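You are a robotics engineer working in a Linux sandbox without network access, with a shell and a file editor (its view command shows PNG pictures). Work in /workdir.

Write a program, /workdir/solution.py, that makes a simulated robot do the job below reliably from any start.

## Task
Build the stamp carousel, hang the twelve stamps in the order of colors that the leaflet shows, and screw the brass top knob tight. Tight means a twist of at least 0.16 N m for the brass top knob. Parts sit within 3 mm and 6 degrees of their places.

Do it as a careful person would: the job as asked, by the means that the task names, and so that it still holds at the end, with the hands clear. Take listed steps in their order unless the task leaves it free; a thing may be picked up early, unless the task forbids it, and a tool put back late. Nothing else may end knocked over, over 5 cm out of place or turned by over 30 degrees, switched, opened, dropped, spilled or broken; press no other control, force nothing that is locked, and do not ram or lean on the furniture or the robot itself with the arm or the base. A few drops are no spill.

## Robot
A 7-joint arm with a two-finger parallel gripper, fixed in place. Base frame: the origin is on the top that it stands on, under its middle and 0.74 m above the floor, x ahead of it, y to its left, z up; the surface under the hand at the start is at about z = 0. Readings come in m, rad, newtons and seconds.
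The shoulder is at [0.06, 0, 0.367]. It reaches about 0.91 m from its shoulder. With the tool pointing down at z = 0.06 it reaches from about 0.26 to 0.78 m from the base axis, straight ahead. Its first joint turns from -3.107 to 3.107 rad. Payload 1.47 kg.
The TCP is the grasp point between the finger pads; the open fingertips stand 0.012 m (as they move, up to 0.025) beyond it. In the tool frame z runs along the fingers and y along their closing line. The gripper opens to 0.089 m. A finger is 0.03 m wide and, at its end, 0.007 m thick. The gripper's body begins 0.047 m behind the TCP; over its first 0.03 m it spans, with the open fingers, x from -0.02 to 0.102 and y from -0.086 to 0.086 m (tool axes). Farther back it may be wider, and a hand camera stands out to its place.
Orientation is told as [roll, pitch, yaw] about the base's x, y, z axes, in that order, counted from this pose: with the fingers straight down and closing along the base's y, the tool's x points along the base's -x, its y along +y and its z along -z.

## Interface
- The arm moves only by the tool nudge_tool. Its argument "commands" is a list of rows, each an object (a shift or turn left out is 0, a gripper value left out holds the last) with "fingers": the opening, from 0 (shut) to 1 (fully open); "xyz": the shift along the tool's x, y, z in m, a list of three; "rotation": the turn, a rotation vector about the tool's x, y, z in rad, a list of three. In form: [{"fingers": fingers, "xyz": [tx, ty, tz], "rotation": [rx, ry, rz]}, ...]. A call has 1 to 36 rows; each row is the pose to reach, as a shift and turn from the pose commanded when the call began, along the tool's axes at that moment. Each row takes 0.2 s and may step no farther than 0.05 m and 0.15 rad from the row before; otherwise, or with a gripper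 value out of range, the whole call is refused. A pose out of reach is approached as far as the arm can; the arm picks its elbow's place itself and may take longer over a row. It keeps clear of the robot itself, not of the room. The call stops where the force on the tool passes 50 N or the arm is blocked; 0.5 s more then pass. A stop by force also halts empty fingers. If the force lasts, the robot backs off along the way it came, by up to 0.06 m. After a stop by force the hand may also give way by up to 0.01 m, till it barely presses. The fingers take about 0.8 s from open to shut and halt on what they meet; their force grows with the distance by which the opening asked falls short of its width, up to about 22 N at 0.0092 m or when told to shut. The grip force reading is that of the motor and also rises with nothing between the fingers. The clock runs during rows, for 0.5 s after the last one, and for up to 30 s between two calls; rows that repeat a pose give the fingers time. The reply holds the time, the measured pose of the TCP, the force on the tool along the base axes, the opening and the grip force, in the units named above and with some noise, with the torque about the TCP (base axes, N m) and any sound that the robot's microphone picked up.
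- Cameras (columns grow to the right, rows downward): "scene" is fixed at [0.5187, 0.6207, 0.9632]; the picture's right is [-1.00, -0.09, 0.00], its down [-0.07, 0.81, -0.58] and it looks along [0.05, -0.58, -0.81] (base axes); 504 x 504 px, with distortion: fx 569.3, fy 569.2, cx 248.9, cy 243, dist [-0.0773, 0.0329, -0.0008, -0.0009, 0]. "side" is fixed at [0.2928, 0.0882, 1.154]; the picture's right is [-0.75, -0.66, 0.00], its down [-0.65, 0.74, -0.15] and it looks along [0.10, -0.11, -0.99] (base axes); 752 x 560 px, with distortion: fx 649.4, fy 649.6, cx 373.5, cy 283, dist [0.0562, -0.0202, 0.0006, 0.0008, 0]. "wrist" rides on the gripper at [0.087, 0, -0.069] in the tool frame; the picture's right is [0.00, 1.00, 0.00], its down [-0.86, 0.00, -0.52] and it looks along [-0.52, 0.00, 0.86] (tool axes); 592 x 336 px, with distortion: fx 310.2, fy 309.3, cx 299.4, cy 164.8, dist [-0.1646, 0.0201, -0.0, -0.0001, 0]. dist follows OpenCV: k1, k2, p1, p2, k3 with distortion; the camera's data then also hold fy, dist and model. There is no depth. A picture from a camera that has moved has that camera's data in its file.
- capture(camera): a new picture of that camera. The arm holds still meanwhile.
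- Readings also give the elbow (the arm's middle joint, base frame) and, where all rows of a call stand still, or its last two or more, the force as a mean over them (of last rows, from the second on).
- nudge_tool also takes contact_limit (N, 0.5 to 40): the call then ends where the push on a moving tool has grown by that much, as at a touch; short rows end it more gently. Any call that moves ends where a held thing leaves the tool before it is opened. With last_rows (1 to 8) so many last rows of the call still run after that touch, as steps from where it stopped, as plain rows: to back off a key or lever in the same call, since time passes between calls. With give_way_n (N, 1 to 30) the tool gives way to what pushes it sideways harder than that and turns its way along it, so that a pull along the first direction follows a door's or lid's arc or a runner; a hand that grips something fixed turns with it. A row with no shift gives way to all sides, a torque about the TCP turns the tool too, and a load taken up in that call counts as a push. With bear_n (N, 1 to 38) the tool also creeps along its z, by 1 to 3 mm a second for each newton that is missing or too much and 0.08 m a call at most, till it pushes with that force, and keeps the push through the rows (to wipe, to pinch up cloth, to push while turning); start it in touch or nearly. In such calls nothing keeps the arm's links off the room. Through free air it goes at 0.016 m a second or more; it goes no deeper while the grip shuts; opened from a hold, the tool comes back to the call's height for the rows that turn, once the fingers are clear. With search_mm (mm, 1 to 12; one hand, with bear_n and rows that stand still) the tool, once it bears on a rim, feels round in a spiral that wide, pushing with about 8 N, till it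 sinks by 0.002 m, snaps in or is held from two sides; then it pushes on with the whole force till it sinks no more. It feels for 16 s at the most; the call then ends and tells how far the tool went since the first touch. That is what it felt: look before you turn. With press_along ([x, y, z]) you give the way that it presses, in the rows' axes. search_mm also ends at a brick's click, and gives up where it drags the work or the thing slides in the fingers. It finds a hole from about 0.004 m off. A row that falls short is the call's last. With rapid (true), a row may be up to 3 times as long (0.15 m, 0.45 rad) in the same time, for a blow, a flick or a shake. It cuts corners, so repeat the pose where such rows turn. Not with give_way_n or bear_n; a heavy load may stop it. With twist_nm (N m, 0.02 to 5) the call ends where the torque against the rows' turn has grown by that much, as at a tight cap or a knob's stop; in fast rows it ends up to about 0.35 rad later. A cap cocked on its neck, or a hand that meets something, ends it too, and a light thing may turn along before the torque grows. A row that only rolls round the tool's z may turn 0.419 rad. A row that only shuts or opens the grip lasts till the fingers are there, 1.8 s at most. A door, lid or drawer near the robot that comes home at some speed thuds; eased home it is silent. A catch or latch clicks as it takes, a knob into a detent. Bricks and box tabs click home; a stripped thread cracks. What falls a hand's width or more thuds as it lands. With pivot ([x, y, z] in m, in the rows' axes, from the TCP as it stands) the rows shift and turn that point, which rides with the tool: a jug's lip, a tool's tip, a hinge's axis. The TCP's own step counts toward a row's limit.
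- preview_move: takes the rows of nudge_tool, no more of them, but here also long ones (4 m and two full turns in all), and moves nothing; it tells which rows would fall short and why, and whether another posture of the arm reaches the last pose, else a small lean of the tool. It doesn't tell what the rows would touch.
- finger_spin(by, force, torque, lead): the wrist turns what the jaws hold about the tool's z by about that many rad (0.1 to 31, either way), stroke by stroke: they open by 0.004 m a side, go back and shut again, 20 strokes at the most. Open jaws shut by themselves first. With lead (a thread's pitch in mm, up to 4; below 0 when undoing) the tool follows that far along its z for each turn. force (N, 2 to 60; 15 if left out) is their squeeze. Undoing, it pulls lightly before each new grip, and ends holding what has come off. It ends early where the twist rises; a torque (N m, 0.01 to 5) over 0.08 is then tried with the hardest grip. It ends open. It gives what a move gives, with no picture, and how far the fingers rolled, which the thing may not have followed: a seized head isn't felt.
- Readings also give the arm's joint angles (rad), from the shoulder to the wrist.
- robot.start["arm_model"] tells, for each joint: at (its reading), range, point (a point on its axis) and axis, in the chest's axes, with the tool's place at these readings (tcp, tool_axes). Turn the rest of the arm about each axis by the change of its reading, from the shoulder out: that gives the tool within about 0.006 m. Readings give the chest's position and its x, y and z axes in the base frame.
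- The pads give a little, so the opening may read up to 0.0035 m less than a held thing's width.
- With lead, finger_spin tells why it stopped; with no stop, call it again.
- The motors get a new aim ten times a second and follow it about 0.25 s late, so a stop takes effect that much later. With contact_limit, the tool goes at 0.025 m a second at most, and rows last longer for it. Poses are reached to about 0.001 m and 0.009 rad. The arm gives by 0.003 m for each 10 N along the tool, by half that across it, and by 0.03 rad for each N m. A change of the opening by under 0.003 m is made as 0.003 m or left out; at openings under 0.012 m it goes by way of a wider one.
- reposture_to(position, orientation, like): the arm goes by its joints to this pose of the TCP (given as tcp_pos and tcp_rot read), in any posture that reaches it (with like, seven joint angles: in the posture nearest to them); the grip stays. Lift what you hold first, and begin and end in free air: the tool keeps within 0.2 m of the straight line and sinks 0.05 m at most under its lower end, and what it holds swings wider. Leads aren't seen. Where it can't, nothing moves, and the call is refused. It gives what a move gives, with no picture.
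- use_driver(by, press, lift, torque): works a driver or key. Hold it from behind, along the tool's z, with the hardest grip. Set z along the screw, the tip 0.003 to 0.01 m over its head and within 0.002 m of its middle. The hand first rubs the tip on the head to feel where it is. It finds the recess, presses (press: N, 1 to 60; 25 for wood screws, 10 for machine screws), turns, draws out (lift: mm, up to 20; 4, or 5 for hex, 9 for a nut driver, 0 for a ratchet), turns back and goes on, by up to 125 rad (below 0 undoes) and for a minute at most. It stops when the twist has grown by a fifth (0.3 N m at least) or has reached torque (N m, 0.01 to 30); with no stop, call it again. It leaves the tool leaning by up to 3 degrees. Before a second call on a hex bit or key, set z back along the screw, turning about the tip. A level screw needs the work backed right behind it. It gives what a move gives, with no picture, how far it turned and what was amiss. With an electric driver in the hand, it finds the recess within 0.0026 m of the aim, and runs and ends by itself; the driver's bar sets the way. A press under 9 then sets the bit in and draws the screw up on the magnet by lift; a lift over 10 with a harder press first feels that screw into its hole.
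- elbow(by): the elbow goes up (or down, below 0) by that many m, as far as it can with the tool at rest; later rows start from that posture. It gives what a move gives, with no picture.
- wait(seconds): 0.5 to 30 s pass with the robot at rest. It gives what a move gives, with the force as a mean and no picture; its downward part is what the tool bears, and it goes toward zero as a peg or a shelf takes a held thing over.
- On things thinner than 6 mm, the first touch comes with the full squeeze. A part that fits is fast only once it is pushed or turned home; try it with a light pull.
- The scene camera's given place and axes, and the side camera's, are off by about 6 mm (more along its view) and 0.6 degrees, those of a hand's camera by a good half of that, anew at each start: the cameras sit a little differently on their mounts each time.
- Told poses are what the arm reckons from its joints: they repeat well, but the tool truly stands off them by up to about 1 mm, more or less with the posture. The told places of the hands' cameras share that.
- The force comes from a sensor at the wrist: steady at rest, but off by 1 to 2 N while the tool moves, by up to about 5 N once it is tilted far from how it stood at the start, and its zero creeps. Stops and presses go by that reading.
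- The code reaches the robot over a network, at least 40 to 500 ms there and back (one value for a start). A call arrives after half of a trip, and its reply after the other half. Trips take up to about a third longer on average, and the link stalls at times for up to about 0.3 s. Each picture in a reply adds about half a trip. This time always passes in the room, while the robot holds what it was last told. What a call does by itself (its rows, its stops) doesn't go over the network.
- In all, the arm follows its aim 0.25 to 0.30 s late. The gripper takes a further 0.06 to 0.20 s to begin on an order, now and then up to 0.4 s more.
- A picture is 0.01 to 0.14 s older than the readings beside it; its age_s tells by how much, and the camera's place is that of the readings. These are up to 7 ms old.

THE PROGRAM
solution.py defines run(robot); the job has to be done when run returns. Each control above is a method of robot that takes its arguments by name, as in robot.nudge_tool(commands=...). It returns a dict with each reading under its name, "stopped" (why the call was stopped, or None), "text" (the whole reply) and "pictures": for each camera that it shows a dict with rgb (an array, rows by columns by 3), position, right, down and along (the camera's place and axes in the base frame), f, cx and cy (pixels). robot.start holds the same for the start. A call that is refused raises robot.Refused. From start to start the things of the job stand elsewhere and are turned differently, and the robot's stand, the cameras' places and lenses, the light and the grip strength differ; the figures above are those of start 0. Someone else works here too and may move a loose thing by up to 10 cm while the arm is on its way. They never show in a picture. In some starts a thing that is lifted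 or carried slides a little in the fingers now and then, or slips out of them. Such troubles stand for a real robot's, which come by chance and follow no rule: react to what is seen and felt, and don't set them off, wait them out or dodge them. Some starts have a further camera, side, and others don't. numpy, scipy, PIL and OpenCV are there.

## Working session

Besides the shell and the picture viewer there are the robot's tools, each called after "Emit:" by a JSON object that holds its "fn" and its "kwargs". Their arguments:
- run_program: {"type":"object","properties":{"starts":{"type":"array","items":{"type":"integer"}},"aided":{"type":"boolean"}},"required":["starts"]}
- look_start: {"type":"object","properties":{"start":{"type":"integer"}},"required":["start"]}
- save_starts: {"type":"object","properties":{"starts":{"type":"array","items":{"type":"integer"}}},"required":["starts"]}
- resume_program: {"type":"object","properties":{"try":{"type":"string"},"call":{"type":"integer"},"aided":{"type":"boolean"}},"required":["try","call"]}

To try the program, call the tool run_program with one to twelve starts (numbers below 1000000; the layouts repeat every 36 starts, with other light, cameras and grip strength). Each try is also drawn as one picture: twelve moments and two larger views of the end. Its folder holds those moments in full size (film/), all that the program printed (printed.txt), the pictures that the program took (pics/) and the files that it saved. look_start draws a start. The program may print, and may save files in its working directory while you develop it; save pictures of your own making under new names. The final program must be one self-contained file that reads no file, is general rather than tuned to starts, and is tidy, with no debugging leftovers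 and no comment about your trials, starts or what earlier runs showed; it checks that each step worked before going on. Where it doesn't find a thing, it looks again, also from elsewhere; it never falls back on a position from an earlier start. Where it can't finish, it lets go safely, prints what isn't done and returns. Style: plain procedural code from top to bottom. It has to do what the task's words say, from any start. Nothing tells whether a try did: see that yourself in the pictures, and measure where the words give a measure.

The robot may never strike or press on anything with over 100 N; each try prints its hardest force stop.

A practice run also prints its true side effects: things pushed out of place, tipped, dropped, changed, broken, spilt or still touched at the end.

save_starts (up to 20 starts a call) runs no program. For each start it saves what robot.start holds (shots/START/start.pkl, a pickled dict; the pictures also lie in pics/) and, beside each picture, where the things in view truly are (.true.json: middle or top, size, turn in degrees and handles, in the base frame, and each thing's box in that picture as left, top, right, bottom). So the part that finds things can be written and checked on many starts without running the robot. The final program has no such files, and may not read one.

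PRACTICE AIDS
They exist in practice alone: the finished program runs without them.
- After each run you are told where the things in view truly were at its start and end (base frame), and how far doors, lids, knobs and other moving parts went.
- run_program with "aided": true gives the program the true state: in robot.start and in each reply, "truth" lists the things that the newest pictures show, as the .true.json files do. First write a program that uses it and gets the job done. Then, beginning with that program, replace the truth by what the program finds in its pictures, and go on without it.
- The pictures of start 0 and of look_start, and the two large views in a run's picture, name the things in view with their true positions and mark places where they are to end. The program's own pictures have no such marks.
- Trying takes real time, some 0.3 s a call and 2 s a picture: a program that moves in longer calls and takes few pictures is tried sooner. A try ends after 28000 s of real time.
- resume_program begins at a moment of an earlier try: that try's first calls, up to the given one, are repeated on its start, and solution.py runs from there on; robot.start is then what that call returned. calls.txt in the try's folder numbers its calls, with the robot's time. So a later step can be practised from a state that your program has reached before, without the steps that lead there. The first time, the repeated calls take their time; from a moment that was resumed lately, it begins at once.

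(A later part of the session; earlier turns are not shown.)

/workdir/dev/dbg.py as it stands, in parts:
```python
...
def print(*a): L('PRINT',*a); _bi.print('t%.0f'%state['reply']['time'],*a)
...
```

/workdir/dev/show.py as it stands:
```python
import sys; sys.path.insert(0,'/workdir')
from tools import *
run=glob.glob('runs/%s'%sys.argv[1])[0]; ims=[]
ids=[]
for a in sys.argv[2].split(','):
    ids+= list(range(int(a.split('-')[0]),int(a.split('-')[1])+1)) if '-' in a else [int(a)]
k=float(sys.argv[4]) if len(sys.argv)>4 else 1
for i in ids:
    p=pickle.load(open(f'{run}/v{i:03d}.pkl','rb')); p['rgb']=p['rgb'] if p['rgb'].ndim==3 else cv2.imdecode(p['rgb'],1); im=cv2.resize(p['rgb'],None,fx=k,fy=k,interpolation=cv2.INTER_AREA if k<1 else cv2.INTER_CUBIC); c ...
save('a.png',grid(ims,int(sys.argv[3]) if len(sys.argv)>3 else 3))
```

Emit:
{"fn": "run_program", "kwargs": {"starts": [30,20,34,63,32,53,2,4,8,12], "aided": true}}

```text
start 30: the program ran to its end; ended at 1018 s after 398 calls; force stops 0; side effects: none; picture: runs/018_start30/film.png
truly, at the start (base frame, m): carousel stand middle [0.397, -0.361, 0.115], turned 168.0 degrees; long sleeve middle [0.2, -0.237, 0.029], turned -180.0 degrees; large stamp rack middle [0.75, -0.393, 0.014], turned 161.0 degrees; red stamp middle [0.067, -0.361, 0.032], turned -180.0 degrees; orange stamp middle [0.129, -0.423, 0.032], turned -180.0 degrees; yellow stamp middle [0.191, -0.299, 0.032], turned -180.0 degrees; green stamp middle [0.253, -0.361, 0.032], turned -180.0 degrees; teal stamp middle [0.067, -0.299, 0.032], turned -180.0 degrees; blue stamp middle [0.253, -0.423, 0.032], turned -180.0 degrees; purple stamp middle [0.129, -0.361, 0.032], turned -180.0 degrees; pink stamp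 middle [0.067, -0.423, 0.032], turned -180.0 degrees; long sleeve middle [0.12, -0.237, 0.029], turned -180.0 degrees; small stamp rack middle [0.656, -0.23, 0.014], turned 161.0 degrees; black stamp middle [0.191, -0.423, 0.032], turned -180.0 degrees; white stamp middle [0.129, -0.299, 0.032], turned -180.0 degrees; brown stamp middle [0.191, -0.361, 0.032], turned -180.0 degrees
truly, at the end (base frame, m): carousel stand middle [0.397, -0.361, 0.115], turned 168.0 degrees; long sleeve middle [0.397, -0.361, 0.047], turned 132.0 degrees; large stamp rack middle [0.397, -0.362, 0.082], turned 123.0 degrees; red stamp middle [0.449, -0.329, 0.066], turned -144.0 degrees; orange stamp middle [0.411, -0.302, 0.067], turned -110.0 degrees; yellow stamp middle [0.364, -0.31, 0.068], turned -101.0 degrees; green stamp middle [0.337, -0.35, 0.069], turned -53.0 degrees; teal stamp middle [0.346, -0.396, 0.069], turned 79.0 degrees; blue stamp middle [0.385, -0.423, 0.069], turned 88.0 degrees; purple stamp middle [0.431, -0.413, 0.068], turned 116.0 degrees; pink stamp middle [0.458, -0.374, 0.067], turned -147.0 degrees; long sleeve middle [0.397, -0.361, 0.117], turned -148.0 degrees; small stamp rack middle [0.397, -0.361, 0.152], turned -146.0 degrees; black stamp middle [0.431, -0.339, 0.137], turned 171.0 degrees; white stamp middle [0.375, -0.33, 0.138], turned -64.0 degrees; brown stamp middle [0.365, -0.385, 0.139], turned -41.0 degrees
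t511 DROP small rack [ 0.656 -0.23   0.043]
t514 Trying again: the small rack slipped out of the fingers.
t801 DROP knob [ 0.736 -0.296  0.118]
t802 ['heard: thud']
t804 Trying again: the knob slipped out of the fingers.
t1018 Done.

start 20: the program ran to its end; ended at 1346 s after 599 calls; force stops 0; side effects: none; picture: runs/018_start20/film.png
truly, at the start (base frame, m): carousel stand middle [0.482, 0.055, 0.115], turned -129.0 degrees; long sleeve middle [0.238, -0.026, 0.029], turned -135.0 degrees; large stamp rack middle [0.725, 0.293, 0.014], turned -126.0 degrees; red stamp middle [0.232, -0.208, 0.032], turned -135.0 degrees; orange stamp middle [0.32, -0.208, 0.032], turned -135.0 degrees; yellow stamp middle [0.276, -0.076, 0.032], turned -135.0 degrees; green stamp middle [0.363, -0.076, 0.032], turned -135.0 degrees; teal stamp middle [0.188, -0.164, 0.032], turned -135.0 degrees; blue stamp middle [0.407, -0.12, 0.032], turned -135.0 degrees; purple stamp middle [0.276, -0.164, 0.032], turned -135.0 degrees; pink stamp middle [0.276, -0.252, 0.032], turned -135.0 degrees; long sleeve middle [0.182, -0.083, 0.029], turned -135.0 degrees; small stamp rack middle [0.542, 0.248, 0.014], turned -126.0 degrees; black stamp middle [0.363, -0.164, 0.032], turned -135.0 degrees; white stamp middle [0.232, -0.12, 0.032], turned -135.0 degrees; brown stamp middle [0.32, -0.12, 0.032], turned -135.0 degrees
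truly, at the end (base frame, m): carousel stand middle [0.482, 0.055, 0.115], turned -129.0 degrees; large stamp rack middle [0.482, 0.056, 0.082], turned -134.0 degrees; orange stamp middle [0.525, 0.101, 0.067], turned -137.0 degrees; yellow stamp middle [0.481, 0.118, 0.066], turned -93.0 degrees; green stamp middle [0.437, 0.098, 0.066], turned -86.0 degrees; teal stamp middle [0.419, 0.054, 0.068], turned 46.0 degrees; blue stamp middle [0.44, 0.011, 0.069], turned 1.0 degrees; small stamp rack middle [0.482, 0.056, 0.152], turned -89.0 degrees; black stamp middle [0.522, 0.057, 0.138], turned 167.0 degrees; white stamp middle [0.481, 0.096, 0.137], turned 35.0 degrees; brown stamp middle [0.443, 0.054, 0.138], turned -66.0 degrees; clip dish middle [0.482, 0.056, 0.2], turned -53.0 degrees; brass top knob middle [0.482, 0.055, 0.227], turned 100.0 degrees; carousel parts tray middle [0.65, 0.274, 0.007], turned -126.0 degrees; stamp tray middle [0.278, -0.125, 0.008], turned -135.0 degrees
t264 DROP stamp for slot 7 of the large rack [ 0.276 -0.163  0.026]
t266 Trying again: the stamp for slot 7 of the large rack slipped out of the fingers.
t354 Trying again: the arm can't get to where it has to be.
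t366 Trying again: the arm can't get to where it has to be.
t378 Trying again: the arm can't get to where it has to be.
t583 DROP long sleeve [ 0.181 -0.081  0.027]
t645 Trying again: the long sleeve didn't go down to its seat.
t699 DROP small rack [0.633 0.239 0.183]
t700 ['heard: thud']
t702 Trying again: the small rack slipped out of the fingers.
t858 DROP stamp for slot 2 of the small rack [ 0.232 -0.119  0.069]
t861 Trying again: the stamp for slot 2 of the small rack slipped out of the fingers.
t1031 DROP dish [0.578 0.154 0.135]
t1032 ['heard: thud']
t1034 Trying again: the dish slipped out of the fingers.
t1091 DROP knob [0.541 0.253 0.166]
t1092 ['heard: thud']
t1093 Trying again: the knob slipped out of the fingers.
t1346 Done.

start 34: the program ran to its end; ended at 1000 s after 391 calls; force stops 0; side effects: none; picture: runs/018_start34/film.png
truly, at the start (base frame, m): carousel stand middle [0.574, 0.07, 0.115], turned -136.0 degrees; long sleeve middle [0.344, 0.009, 0.029], turned -135.0 degrees; large stamp rack middle [0.821, 0.288, 0.014], turned -139.0 degrees; red stamp middle [0.338, -0.173, 0.032], turned -135.0 degrees; orange stamp middle [0.426, -0.173, 0.032], turned -135.0 degrees; yellow stamp middle [0.382, -0.041, 0.032], turned -135.0 degrees; green stamp middle [0.47, -0.041, 0.032], turned -135.0 degrees; teal stamp middle [0.294, -0.129, 0.032], turned -135.0 degrees; blue stamp middle [0.513, -0.085, 0.032], turned -135.0 degrees; purple stamp middle [0.382, -0.129, 0.032], turned -135.0 degrees; pink stamp middle [0.382, -0.216, 0.032], turned -135.0 degrees; long sleeve middle [0.288, -0.047, 0.029], turned -135.0 degrees; small stamp rack middle [0.633, 0.286, 0.014], turned -139.0 degrees; black stamp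 middle [0.47, -0.129, 0.032], turned -135.0 degrees; white stamp middle [0.338, -0.085, 0.032], turned -135.0 degrees; brown stamp middle [0.426, -0.085, 0.032], turned -135.0 degrees
truly, at the end (base frame, m): carousel stand middle [0.574, 0.07, 0.115], turned -136.0 degrees; long sleeve middle [0.574, 0.07, 0.047], turned -167.0 degrees; large stamp rack middle [0.575, 0.069, 0.082], turned -87.0 degrees; red stamp middle [0.617, 0.115, 0.066], turned -142.0 degrees; orange stamp middle [0.572, 0.131, 0.066], turned -103.0 degrees; yellow stamp middle [0.528, 0.11, 0.067], turned -88.0 degrees; green stamp middle [0.512, 0.065, 0.068], turned -41.0 degrees; teal stamp middle [0.533, 0.022, 0.069], turned 45.0 degrees; blue stamp middle [0.578, 0.007, 0.069], turned 83.0 degrees; purple stamp middle [0.621, 0.028, 0.069], turned 92.0 degrees; pink stamp middle [0.637, 0.071, 0.068], turned -175.0 degrees; long sleeve middle [0.574, 0.07, 0.117], turned -140.0 degrees; small stamp rack middle [0.575, 0.07, 0.152], turned -132.0 degrees; black stamp middle [0.602, 0.1, 0.137], turned -153.0 degrees; white stamp middle [0.544, 0.095, 0.137], turned -57.0 degrees; brown stamp middle [0.548, 0.039, 0.139], turned -20.0 degrees
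t151 DROP large rack [0.597 0.213 0.142]
t152 ['heard: thud']
t154 Trying again: the large rack slipped out of the fingers.
t760 DROP dish [0.545 0.163 0.213]
t763 Trying again: the dish slipped out of the fingers.
t999 Done.

start 63: the program ran to its end; ended at 969 s after 415 calls; force stops 0; side effects: none; picture: runs/018_start63/film.png
truly, at the start (base frame, m): carousel stand middle [0.538, 0.107, 0.115], turned -140.0 degrees; long sleeve middle [0.309, 0.045, 0.029], turned -135.0 degrees; large stamp rack middle [0.804, 0.349, 0.014], turned -130.0 degrees; red stamp middle [0.303, -0.137, 0.032], turned -135.0 degrees; orange stamp middle [0.39, -0.137, 0.032], turned -135.0 degrees; yellow stamp middle [0.346, -0.006, 0.032], turned -135.0 degrees; green stamp middle [0.434, -0.006, 0.032], turned -135.0 degrees; teal stamp middle [0.259, -0.093, 0.032], turned -135.0 degrees; blue stamp middle [0.478, -0.05, 0.032], turned -135.0 degrees; purple stamp middle [0.346, -0.093, 0.032], turned -135.0 degrees; pink stamp middle [0.346, -0.181, 0.032], turned -135.0 degrees; long sleeve middle [0.252, -0.012, 0.029], turned -135.0 degrees; small stamp rack middle [0.619, 0.319, 0.014], turned -130.0 degrees; black stamp middle [0.434, -0.093, 0.032], turned -135.0 degrees; white stamp middle [0.303, -0.05, 0.032], turned -135.0 degrees; brown stamp middle [0.39, -0.05, 0.032], turned -135.0 degrees
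truly, at the end (base frame, m): carousel stand middle [0.538, 0.107, 0.115], turned -140.0 degrees; long sleeve middle [0.538, 0.107, 0.047], turned -172.0 degrees; large stamp rack middle [0.538, 0.107, 0.082], turned -170.0 degrees; red stamp middle [0.574, 0.158, 0.066], turned -141.0 degrees; orange stamp middle [0.528, 0.169, 0.066], turned -99.0 degrees; yellow stamp middle [0.487, 0.142, 0.067], turned -82.0 degrees; green stamp middle [0.477, 0.095, 0.068], turned -37.0 degrees; teal stamp middle [0.502, 0.055, 0.069], turned 96.0 degrees; blue stamp middle [0.55, 0.044, 0.069], turned 97.0 degrees; purple stamp middle [0.59, 0.072, 0.069], turned 96.0 degrees; pink stamp middle [0.6, 0.118, 0.067], turned 145.0 degrees; long sleeve middle [0.538, 0.107, 0.117], turned -140.0 degrees; small stamp rack middle [0.538, 0.107, 0.152], turned -125.0 degrees; black stamp middle [0.56, 0.14, 0.137], turned -154.0 degrees; white stamp middle [0.506, 0.129, 0.137], turned -64.0 degrees; brown stamp middle [0.516, 0.073, 0.139], turned -20.0 degrees
t104 DROP long sleeve [0.307 0.045 0.027]
t106 Trying again: the long sleeve slipped out of the fingers.
t502 DROP small rack [0.618 0.32  0.068]
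t504 Trying again: the small rack slipped out of the fingers.
t745 DROP dish [0.728 0.207 0.044]
t747 Trying again: the dish slipped out of the fingers.
t969 Done.

start 32: the program ran to its end; ended at 1480 s after 594 calls; force stops 0; side effects: none; picture: runs/018_start32/film.png
truly, at the start (base frame, m): carousel stand middle [0.453, -0.042, 0.115], turned -139.0 degrees; long sleeve middle [0.238, -0.097, 0.029], turned -135.0 degrees; large stamp rack middle [0.711, 0.231, 0.014], turned -111.0 degrees; red stamp middle [0.232, -0.279, 0.032], turned -135.0 degrees; orange stamp middle [0.32, -0.279, 0.032], turned -135.0 degrees; yellow stamp middle [0.276, -0.147, 0.032], turned -135.0 degrees; green stamp middle [0.363, -0.147, 0.032], turned -135.0 degrees; teal stamp middle [0.188, -0.235, 0.032], turned -135.0 degrees; blue stamp middle [0.407, -0.191, 0.032], turned -135.0 degrees; purple stamp middle [0.276, -0.235, 0.032], turned -135.0 degrees; pink stamp middle [0.276, -0.322, 0.032], turned -135.0 degrees; long sleeve middle [0.182, -0.153, 0.029], turned -135.0 degrees; small stamp rack middle [0.547, 0.14, 0.014], turned -111.0 degrees; black stamp middle [0.363, -0.235, 0.032], turned -135.0 degrees; white stamp middle [0.232, -0.191, 0.032], turned -135.0 degrees; brown stamp middle [0.32, -0.191, 0.032], turned -135.0 degrees
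truly, at the end (base frame, m): carousel stand middle [0.453, -0.042, 0.115], turned -139.0 degrees; long sleeve middle [0.452, -0.042, 0.047], turned -169.0 degrees; large stamp rack middle [0.453, -0.042, 0.082], turned -103.0 degrees; red stamp middle [0.506, -0.01, 0.067], turned -132.0 degrees; orange stamp middle [0.466, 0.018, 0.066], turned -105.0 degrees; yellow stamp middle [0.42, 0.01, 0.066], turned -61.0 degrees; green stamp middle [0.393, -0.029, 0.068], turned 127.0 degrees; teal stamp middle [0.4, -0.076, 0.069], turned 77.0 degrees; blue stamp middle [0.439, -0.103, 0.069], turned 70.0 degrees; purple stamp middle [0.486, -0.095, 0.069], turned 119.0 degrees; pink stamp middle [0.513, -0.056, 0.068], turned 122.0 degrees; long sleeve middle [0.453, -0.042, 0.117], turned -8.0 degrees; small stamp rack middle [0.637, 0.04, 0.027], turned -126.0 degrees; black stamp middle [0.363, -0.235, 0.032], turned -135.0 degrees; white stamp middle [0.232, -0.191, 0.032], turned -135.0 degrees; brown stamp middle [0.32, -0.191, 0.032], turned -135.0 degrees
t172 DROP large rack [0.71  0.231 0.068]
t175 Trying again: the large rack slipped out of the fingers.
t254 DROP stamp for slot 4 of the large rack [ 0.373 -0.118  0.152]
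t255 ['heard: thud']
t257 Trying again: the stamp for slot 4 of the large rack slipped out of the fingers.
t788 DROP small rack [0.638 0.056 0.218]
t790 ['heard: thud']
t792 Trying again: the small rack slipped out of the fingers.
t929 Trying again: the small rack can't be found.
t1071 Trying again: the small rack can't be found.
t1206 Trying again: the small rack can't be found.
t1345 Trying again: the small rack can't be found.
t1470 Not done: the small rack can't be found. The knob isn't tight; not in place: dish, knob, short sleeve, small rack, stamp.

start 53: the program ran to its end; ended at 1228 s after 586 calls; force stops 0; side effects: none; picture: runs/018_start53/film.png
truly, at the start (base frame, m): carousel stand middle [0.545, 0.067, 0.115], turned -139.0 degrees; long sleeve middle [0.309, -0.026, 0.029], turned -135.0 degrees; large stamp rack middle [0.83, 0.28, 0.014], turned -124.0 degrees; red stamp middle [0.303, -0.208, 0.032], turned -135.0 degrees; orange stamp middle [0.39, -0.208, 0.032], turned -135.0 degrees; yellow stamp middle [0.346, -0.076, 0.032], turned -135.0 degrees; green stamp middle [0.434, -0.076, 0.032], turned -135.0 degrees; teal stamp middle [0.259, -0.164, 0.032], turned -135.0 degrees; blue stamp middle [0.478, -0.12, 0.032], turned -135.0 degrees; purple stamp middle [0.346, -0.164, 0.032], turned -135.0 degrees; pink stamp middle [0.346, -0.252, 0.032], turned -135.0 degrees; long sleeve middle [0.252, -0.083, 0.029], turned -135.0 degrees; small stamp rack middle [0.648, 0.231, 0.014], turned -124.0 degrees; black stamp middle [0.434, -0.164, 0.032], turned -135.0 degrees; white stamp middle [0.303, -0.12, 0.032], turned -135.0 degrees; brown stamp middle [0.39, -0.12, 0.032], turned -135.0 degrees
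truly, at the end (base frame, m): carousel stand middle [0.545, 0.067, 0.115], turned -139.0 degrees; long sleeve middle [0.545, 0.067, 0.047], turned 96.0 degrees; large stamp rack middle [0.545, 0.067, 0.082], turned -86.0 degrees; red stamp middle [0.397, -0.138, 0.017], turned -75.0 degrees; orange stamp middle [0.387, -0.209, 0.032], turned -135.0 degrees; yellow stamp middle [0.344, -0.077, 0.032], turned -135.0 degrees; green stamp middle [0.55, 0.004, 0.069], turned 50.0 degrees; teal stamp middle [0.592, 0.027, 0.069], turned -158.0 degrees; blue stamp middle [0.607, 0.07, 0.067], turned 168.0 degrees; purple stamp middle [0.586, 0.113, 0.066], turned -176.0 degrees; pink stamp middle [0.541, 0.128, 0.066], turned -85.0 degrees; long sleeve middle [0.25, -0.083, 0.029], turned -135.0 degrees; small stamp rack middle [0.648, 0.231, 0.014], turned -124.0 degrees; black stamp middle [0.404, -0.145, 0.029], turned -143.0 degrees; white stamp middle [0.3, -0.12, 0.032], turned -135.0 degrees; brown stamp middle [0.413, 0.156, 0.014], turned -157.0 degrees
t104 DROP long sleeve [0.529 0.127 0.222]
t105 ['heard: thud']
t106 Trying again: the long sleeve slipped out of the fingers.
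t406 DROP stamp for slot 1 of the large rack [ 0.44  -0.048  0.137]
t407 ['heard: thud']
t408 Trying again: the stamp for slot 1 of the large rack slipped out of the fingers.
t440 Trying again: the stamp for slot 3 of the small rack slipped out of the fingers.
t703 Trying again: the stamp for slot 1 of the small rack can't be found.
t842 Trying again: the stamp for slot 1 of the large rack can't be picked up.
t996 Trying again: the stamp for slot 1 of the large rack can't be picked up.
t1217 Not done: the stamp for slot 1 of the large rack can't be picked up. The knob isn't tight; not in place: dish, knob, long sleeve, short sleeve, small rack, stamp.

start 2: the program ran to its end; ended at 1424 s after 569 calls; force stops 0; side effects: none; picture: runs/018_start2/film.png
truly, at the start (base frame, m): carousel stand middle [0.314, -0.335, 0.115], turned -174.0 degrees; long sleeve middle [0.1, -0.237, 0.029], turned -180.0 degrees; large stamp rack middle [0.675, -0.392, 0.014], turned -180.0 degrees; red stamp middle [-0.033, -0.361, 0.032], turned -180.0 degrees; orange stamp middle [0.029, -0.423, 0.032], turned -180.0 degrees; yellow stamp middle [0.091, -0.299, 0.032], turned -180.0 degrees; green stamp middle [0.153, -0.361, 0.032], turned -180.0 degrees; teal stamp middle [-0.033, -0.299, 0.032], turned -180.0 degrees; blue stamp middle [0.153, -0.423, 0.032], turned -180.0 degrees; purple stamp middle [0.029, -0.361, 0.032], turned -180.0 degrees; pink stamp middle [-0.033, -0.423, 0.032], turned -180.0 degrees; long sleeve middle [0.02, -0.237, 0.029], turned -180.0 degrees; small stamp rack middle [0.532, -0.27, 0.014], turned -180.0 degrees; black stamp middle [0.091, -0.423, 0.032], turned -180.0 degrees; white stamp middle [0.029, -0.299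, 0.032], turned -180.0 degrees; brown stamp middle [0.091, -0.361, 0.032], turned -180.0 degrees
truly, at the end (base frame, m): carousel stand middle [0.314, -0.335, 0.115], turned -174.0 degrees; long sleeve middle [0.314, -0.335, 0.047], turned 154.0 degrees; large stamp rack middle [0.314, -0.336, 0.082], turned 118.0 degrees; red stamp middle [0.368, -0.308, 0.066], turned -147.0 degrees; orange stamp middle [0.332, -0.277, 0.066], turned -90.0 degrees; yellow stamp middle [0.284, -0.281, 0.067], turned -105.0 degrees; green stamp middle [0.255, -0.319, 0.068], turned -60.0 degrees; teal stamp middle [0.261, -0.365, 0.069], turned 76.0 degrees; blue stamp middle [0.297, -0.395, 0.069], turned 67.0 degrees; purple stamp middle [0.343, -0.389, 0.068], turned 162.0 degrees; pink stamp middle [0.373, -0.355, 0.067], turned -153.0 degrees; long sleeve middle [0.314, -0.335, 0.117], turned -162.0 degrees; small stamp rack middle [0.314, -0.335, 0.152], turned -154.0 degrees; black stamp middle [0.351, -0.318, 0.137], turned -151.0 degrees; white stamp middle [0.297, -0.3, 0.137], turned -49.0 degrees; brown stamp middle [0.28, -0.354, 0.139], turned 72.0 degrees
t162 DROP large rack [ 0.675 -0.393  0.025]
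t165 Trying again: the large rack slipped out of the fingers.
t444 DROP stamp for slot 1 of the large rack [ 0.045 -0.373  0.098]
t445 ['heard: thud']
t447 Trying again: the stamp for slot 1 of the large rack slipped out of the fingers.
t743 DROP small rack [ 0.532 -0.272  0.026]
t745 Trying again: the small rack slipped out of the fingers.
t856 DROP stamp for slot 3 of the small rack [ 0.091 -0.362  0.06 ]
t859 Trying again: the stamp for slot 3 of the small rack slipped out of the fingers.
t930 DROP stamp for slot 4 of the small rack [ 0.343 -0.242  0.234]
t932 ['heard: thud']
t933 Trying again: the stamp for slot 4 of the small rack slipped out of the fingers.
t1153 DROP knob [ 0.383 -0.264  0.219]
t1155 ['heard: thud']
t1156 Trying again: the knob slipped out of the fingers.
t1424 Done.

start 4: the program ran to its end; ended at 1174 s after 482 calls; force stops 0; side effects: none; picture: runs/018_start4/film.png
truly, at the start (base frame, m): carousel stand middle [0.4, -0.366, 0.115], turned -177.0 degrees; long sleeve middle [0.2, -0.237, 0.029], turned -180.0 degrees; large stamp rack middle [0.738, -0.368, 0.014], turned 171.0 degrees; red stamp middle [0.067, -0.361, 0.032], turned -180.0 degrees; orange stamp middle [0.129, -0.423, 0.032], turned -180.0 degrees; yellow stamp middle [0.191, -0.299, 0.032], turned -180.0 degrees; green stamp middle [0.253, -0.361, 0.032], turned -180.0 degrees; teal stamp middle [0.067, -0.299, 0.032], turned -180.0 degrees; blue stamp middle [0.253, -0.423, 0.032], turned -180.0 degrees; purple stamp middle [0.129, -0.361, 0.032], turned -180.0 degrees; pink stamp middle [0.067, -0.423, 0.032], turned -180.0 degrees; long sleeve middle [0.12, -0.237, 0.029], turned -180.0 degrees; small stamp rack middle [0.616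, -0.224, 0.014], turned 171.0 degrees; black stamp middle [0.191, -0.423, 0.032], turned -180.0 degrees; white stamp middle [0.129, -0.299, 0.032], turned -180.0 degrees; brown stamp middle [0.191, -0.361, 0.032], turned -180.0 degrees
truly, at the end (base frame, m): carousel stand middle [0.401, -0.367, 0.115], turned -177.0 degrees; long sleeve middle [0.401, -0.367, 0.047], turned 151.0 degrees; large stamp rack middle [0.401, -0.367, 0.082], turned 124.0 degrees; red stamp middle [0.451, -0.332, 0.066], turned -141.0 degrees; orange stamp middle [0.412, -0.307, 0.066], turned -105.0 degrees; yellow stamp middle [0.365, -0.316, 0.067], turned 117.0 degrees; green stamp middle [0.339, -0.356, 0.069], turned -89.0 degrees; teal stamp middle [0.351, -0.402, 0.069], turned 82.0 degrees; blue stamp middle [0.39, -0.428, 0.069], turned 37.0 degrees; purple stamp middle [0.436, -0.418, 0.068], turned 120.0 degrees; pink stamp middle [0.461, -0.378, 0.067], turned -143.0 degrees; long sleeve middle [0.401, -0.367, 0.117], turned -155.0 degrees; small stamp rack middle [0.401, -0.367, 0.152], turned -145.0 degrees; black stamp middle [0.434, -0.344, 0.137], turned 172.0 degrees; white stamp middle [0.378, -0.334, 0.138], turned -60.0 degrees; brown stamp middle [0.369, -0.39, 0.139], turned 15.0 degrees
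t105 DROP long sleeve [ 0.201 -0.237  0.026]
t108 Trying again: the long sleeve slipped out of the fingers.
t180 DROP large rack [ 0.738 -0.369  0.043]
t182 Trying again: the large rack slipped out of the fingers.
t282 DROP stamp for slot 3 of the large rack [ 0.287 -0.3    0.125]
t283 ['heard: thud']
t284 Trying again: the stamp for slot 3 of the large rack slipped out of the fingers.
t880 DROP short sleeve [ 0.742 -0.222  0.061]
t882 Trying again: the short sleeve slipped out of the fingers.
t1174 Done.

start 8: the program ran to its end; ended at 1767 s after 814 calls; force stops 1, the hardest at 50 N; side effects: none; picture: runs/018_start8/film.png
truly, at the start (base frame, m): carousel stand middle [0.4, 0.026, 0.115], turned -153.0 degrees; long sleeve middle [0.203, -0.062, 0.029], turned -135.0 degrees; large stamp rack middle [0.675, 0.251, 0.014], turned -130.0 degrees; red stamp middle [0.197, -0.243, 0.032], turned -135.0 degrees; orange stamp middle [0.284, -0.243, 0.032], turned -135.0 degrees; yellow stamp middle [0.24, -0.112, 0.032], turned -135.0 degrees; green stamp middle [0.328, -0.112, 0.032], turned -135.0 degrees; teal stamp middle [0.153, -0.199, 0.032], turned -135.0 degrees; blue stamp middle [0.372, -0.156, 0.032], turned -135.0 degrees; purple stamp middle [0.24, -0.199, 0.032], turned -135.0 degrees; pink stamp middle [0.24, -0.287, 0.032], turned -135.0 degrees; long sleeve middle [0.146, -0.118, 0.029], turned -135.0 degrees; small stamp rack middle [0.49, 0.22, 0.014], turned -130.0 degrees; black stamp middle [0.328, -0.199, 0.032], turned -135.0 degrees; white stamp middle [0.197, -0.156, 0.032], turned -135.0 degrees; brown stamp middle [0.284, -0.156, 0.032], turned -135.0 degrees
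truly, at the end (base frame, m): carousel stand middle [0.4, 0.026, 0.115], turned -153.0 degrees; long sleeve middle [0.401, 0.026, 0.047], turned -124.0 degrees; large stamp rack middle [0.401, 0.026, 0.082], turned -93.0 degrees; red stamp middle [0.404, 0.087, 0.066], turned -75.0 degrees; orange stamp middle [0.139, 0.021, 0.014], turned -72.0 degrees; yellow stamp middle [0.24, -0.113, 0.032], turned -135.0 degrees; green stamp middle [0.355, -0.016, 0.069], turned 15.0 degrees; teal stamp middle [0.398, -0.037, 0.069], turned -180.0 degrees; blue stamp middle [0.443, -0.019, 0.069], turned 118.0 degrees; purple stamp middle [0.462, 0.023, 0.067], turned 175.0 degrees; pink stamp middle [0.447, 0.068, 0.066], turned -94.0 degrees; long sleeve middle [0.146, -0.119, 0.029], turned -135.0 degrees; small stamp rack middle [0.49, 0.22, 0.014], turned -130.0 degrees; black stamp middle [0.328, -0.2, 0.032], turned -135.0 degrees; white stamp middle [0.196, -0.157, 0.032], turned -135.0 degrees; brown stamp middle [0.284, -0.156, 0.032], turned -135.0 degrees
t112 DROP long sleeve [ 0.204 -0.061  0.026]
t115 Trying again: the long sleeve slipped out of the fingers.
t206 DROP large rack [0.674 0.249 0.068]
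t208 Trying again: the large rack slipped out of the fingers.
t510 DROP stamp for slot 2 of the large rack [0.333 0.102 0.176]
t511 ['heard: thud']
t512 Trying again: the stamp for slot 2 of the large rack slipped out of the fingers.
t787 Trying again: the stamp for slot 2 of the large rack can't be found.
t1020 Trying again: the stamp for slot 2 of the large rack can't be found.
t1274 Trying again: the stamp for slot 2 of the large rack can't be found.
t1538 Trying again: the stamp for slot 2 of the large rack can't be found.
t1756 Not done: the stamp for slot 2 of the large rack can't be found. The knob isn't tight; not in place: dish, knob, long sleeve, short sleeve, small rack, stamp.

start 12: the program ran to its end; ended at 1351 s after 645 calls; force stops 0; side effects: none; picture: runs/018_start12/film.png
truly, at the start (base frame, m): carousel stand middle [0.31, 0.424, 0.115], turned -76.0 degrees; long sleeve middle [0.237, 0.2, 0.029], turned -90.0 degrees; large stamp rack middle [0.362, 0.735, 0.014], turned -90.0 degrees; red stamp middle [0.361, 0.067, 0.032], turned -90.0 degrees; orange stamp middle [0.423, 0.129, 0.032], turned -90.0 degrees; yellow stamp middle [0.299, 0.191, 0.032], turned -90.0 degrees; green stamp middle [0.361, 0.253, 0.032], turned -90.0 degrees; teal stamp middle [0.299, 0.067, 0.032], turned -90.0 degrees; blue stamp middle [0.423, 0.253, 0.032], turned -90.0 degrees; purple stamp middle [0.361, 0.129, 0.032], turned -90.0 degrees; pink stamp middle [0.423, 0.067, 0.032], turned -90.0 degrees; long sleeve middle [0.237, 0.12, 0.029], turned -90.0 degrees; small stamp rack middle [0.24, 0.592, 0.014], turned -90.0 degrees; black stamp middle [0.423, 0.191, 0.032], turned -90.0 degrees; white stamp middle [0.299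, 0.129, 0.032], turned -90.0 degrees; brown stamp middle [0.361, 0.191, 0.032], turned -90.0 degrees
truly, at the end (base frame, m): carousel stand middle [0.31, 0.424, 0.115], turned -77.0 degrees; long sleeve middle [0.31, 0.424, 0.047], turned -81.0 degrees; large stamp rack middle [0.31, 0.424, 0.082], turned -84.0 degrees; red stamp middle [0.372, 0.431, 0.069], turned 119.0 degrees; orange stamp middle [0.349, 0.472, 0.068], turned -174.0 degrees; yellow stamp middle [0.305, 0.486, 0.067], turned -127.0 degrees; green stamp middle [0.264, 0.463, 0.067], turned -85.0 degrees; teal stamp middle [0.25, 0.418, 0.066], turned -6.0 degrees; blue stamp middle [0.273, 0.376, 0.067], turned 7.0 degrees; purple stamp middle [0.318, 0.364, 0.069], turned 9.0 degrees; pink stamp middle [0.359, 0.386, 0.069], turned 76.0 degrees; long sleeve middle [0.31, 0.424, 0.117], turned -54.0 degrees; small stamp rack middle [0.31, 0.424, 0.152], turned -84.0 degrees; black stamp middle [0.351, 0.429, 0.139], turned 18.0 degrees; white stamp middle [0.307, 0.465, 0.137], turned -104.0 degrees; brown stamp middle [0.272, 0.419, 0.137], turned -15.0 degrees
t227 DROP stamp for slot 7 of the large rack [0.364 0.129 0.06 ]
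t230 Trying again: the stamp for slot 7 of the large rack slipped out of the fingers.
t628 DROP small rack [0.162 0.372 0.171]
t629 ['heard: thud']
t630 Trying again: the small rack slipped out of the fingers.
t884 DROP short sleeve [0.311 0.424 0.249]
t887 Trying again: the short sleeve slipped out of the fingers.
t909 DROP dish [0.229 0.471 0.211]
t910 ['heard: thud']
t912 Trying again: the dish slipped out of the fingers.
t1001 Trying again: the dish can't be found.
t1084 Trying again: the dish can't be found.
t1167 Trying again: the dish can't be found.
t1259 Trying again: the dish can't be found.
t1345 Not done: the dish can't be found. The knob isn't tight; not in place: dish, knob.
```

```bash
cd /workdir; grep -H -B1 "the held thing left" runs/01[2-8]_*/log.txt | grep -A0 "held thing left\|nudge\|lift" | sed 's/runs.//; s/.log.txt//; s/F \[.*stopped/stopped/; s/; the comm.*//' | cut -c1-150; grep -n -B3 -A3 "force on the tool passe\|stopped in row [0-9]*: [^t]" runs/018_start8/log.txt | grep -v picture | cut -c1-260 | head -30; python dev/show.py 018_start32 $(python - <<'EOF'
import re
s=open('/workdir/runs/018_start32/log.txt').read(); k=int(re.search(r'hunt small rack[\s\S]*?picture v(\d+)',s).group(1)); print('%d-%d'%(k,k+2))
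EOF
) 3 0.75; cp view/a.png view/b.png
```

```text
012_start2-   [35] nudge1 t127 [0.3235, -0.3256, 0.2161] [-0.0, -0.62, -2.33] F [0.1, 0.5, 0.1] w 0.0195 q [-0.4, 0.1, -0.2, 2.3, -0.7, 1.0, -0.9] the
012_start2:   [36] nudge31 t132 [0.3233, -0.3258, 0.1179] [-0.0, -0.62, -2.33] stopped in row 22: the held thing left the tool
--
013_start1-   [29] nudge6 t108 [0.2085, -0.2231, 0.1177] [0.0, -0.64, -2.23] F [0.7, 0.5, -0.3] w 0.0197 q [-1.0, -0.0, 0.4, 2.9, -1.2, 0.7, -0.5]
013_start1:   [30] nudge13 t111 [0.4525, -0.3407, 0.309] [-0.0, -0.63, -2.14] stopped in row 13: the held thing left the tool
--
016_start50->>> lift
016_start50:   [74] nudge6 t201 [0.1916, -0.1655, 0.1341] [0.0, -0.2, 3.13] stopped in row 6: the held thing left the tool
--
017_start1->>>> lift
017_start1:   [294] nudge6 t647 [0.1915, -0.3553, 0.1255] [-0.0, -0.2, -1.81] stopped in row 5: the held thing left the tool
--
017_start30->>>> lift
017_start30:   [263] nudge6 t607 [0.6599, -0.2238, 0.1026] [0.0, -0.58, -2.02] stopped in row 6: the held thing left the tool
--
017_start33:   [343] nudge7 t830 [0.457, 0.113, 0.2395] [0.0, -0.25, -0.84] stopped in row 7: the held thing left the tool
--
017_start33->>>> lift
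017_start33:   [715] nudge6 t1611 [0.4173, 0.2281, 0.0967] [-0.0, 0.01, -1.1] stopped in row 6: the held thing left the tool
--
017_start50->>>> lift
017_start50:   [176] nudge5 t414 [0.3634, -0.0764, 0.1258] [-0.0, -0.2, -1.6] stopped in row 5: the held thing left the tool
--
018_start53:   [199] nudge16 t440 [0.3825, 0.2149, 0.0987] [-0.0, -0.25, -1.02] stopped in row 16: the held thing left the tool
51-   [32] nudge5 t112 [0.2107, -0.0482, 0.0749] [0.01, -0.63, -2.06] F [1.2, 1.5, -0.9] w 0.0192 q [-0.4, 0.1, 0.5, 3.0, -0.9, 0.7, -0.1]
52-PRINT DROP long sleeve [ 0.204 -0.061  0.026]
53-   [33] nudge1 t114 [0.2102, -0.0481, 0.075] [0.01, -0.63, -2.06] F [1.3, 1.5, -0.8] w 0.0317 q [-0.4, 0.1, 0.5, 3.0, -0.9, 0.7, -0.1]
54:   [34] nudge1 t115 [0.2111, -0.0463, 0.0773] [0.0, -0.63, -2.06] F [1.3, 1.3, -0.4] w 0.0 q [-0.4, 0.1, 0.5, 3.0, -0.9, 0.7, -0.1] stops so far: 1, the hardest at 50 N stopped in row 1: the force on the tool passed its limit at 50 N (the readings are from 
55-PRINT Trying again: the long sleeve slipped out of the fingers.
56-   [35] nudge1 t117 [0.2115, -0.0463, 0.0772] [0.0, -0.63, -2.06] F [1.4, 1.3, -0.5] w 0.0341 q [-0.4, 0.1, 0.5, 3.0, -0.9, 0.7, -0.1] stops so far: 1, the hardest at 50 N
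57-   [36] nudge5 t119 [0.2222, -0.0258, 0.1092] [0.01, -0.63, -2.06] F [1.6, 1.2, -0.9] w 0.0341 q [-0.3, -0.1, 0.6, 3.0, -0.5, 0.8, -0.3] stops so far: 1, the hardest at 50 N
```

View /workdir/view/b.png

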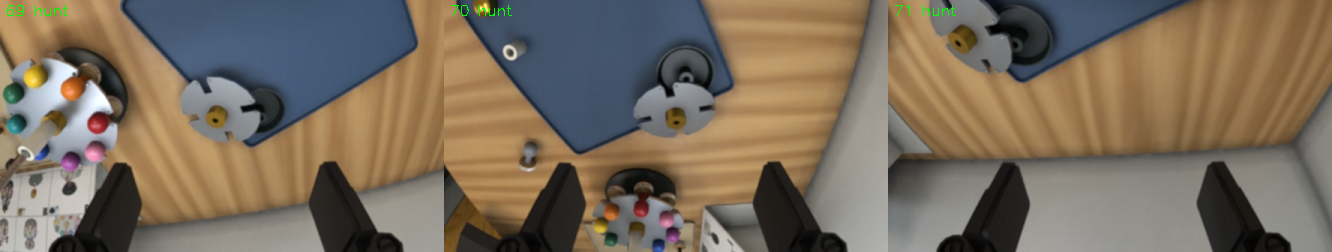

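View /workdir/runs/018_start12/film.png

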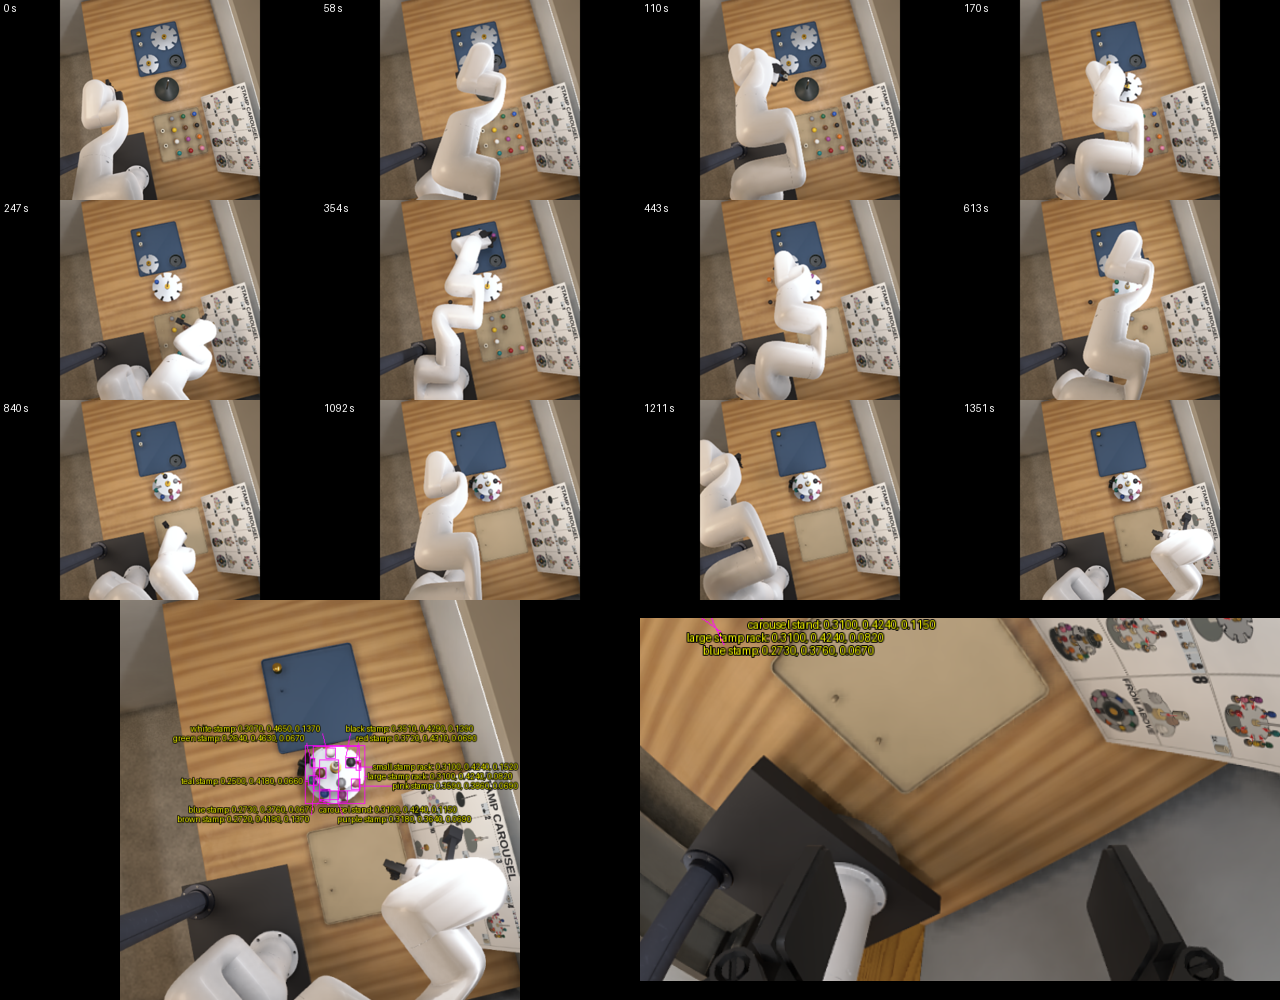

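```bash
cd /workdir && ls && ls runs | tail -30 && wc -l src/*.py && cat mk.sh
```

```text
__pycache__
dev
mk.sh
pics
runs
shots
solution.py
src
start0
tools.py
view
016_start53
016_start55
016_start57
016_start58
016_start59
016_start61
016_start62
016_start63
017_start1
017_start28
017_start29
017_start30
017_start31
017_start32
017_start33
017_start35
017_start45
017_start50
017_start55
017_start62
018_start12
018_start2
018_start20
018_start30
018_start32
018_start34
018_start4
018_start53
018_start63
018_start8
    5 src/a_head.py
  107 src/b_shapes.py
  369 src/c_vision.py
  148 src/d_finding.py
  155 src/e_motion.py
  175 src/f_room.py
  247 src/g_looking.py
  551 src/h_handling.py
   60 src/i_run.py
 1817 total
#!/bin/bash
# usage: mk.sh [final | experiment.py]
cd /workdir
if [ "$1" = final ]; then cat src/*.py | grep -v " seen'\] = " > solution.py; else cat src/*.py $1 dev/dbg.py > solution.py; fi
python -m py_compile solution.py && wc -l solution.py
```

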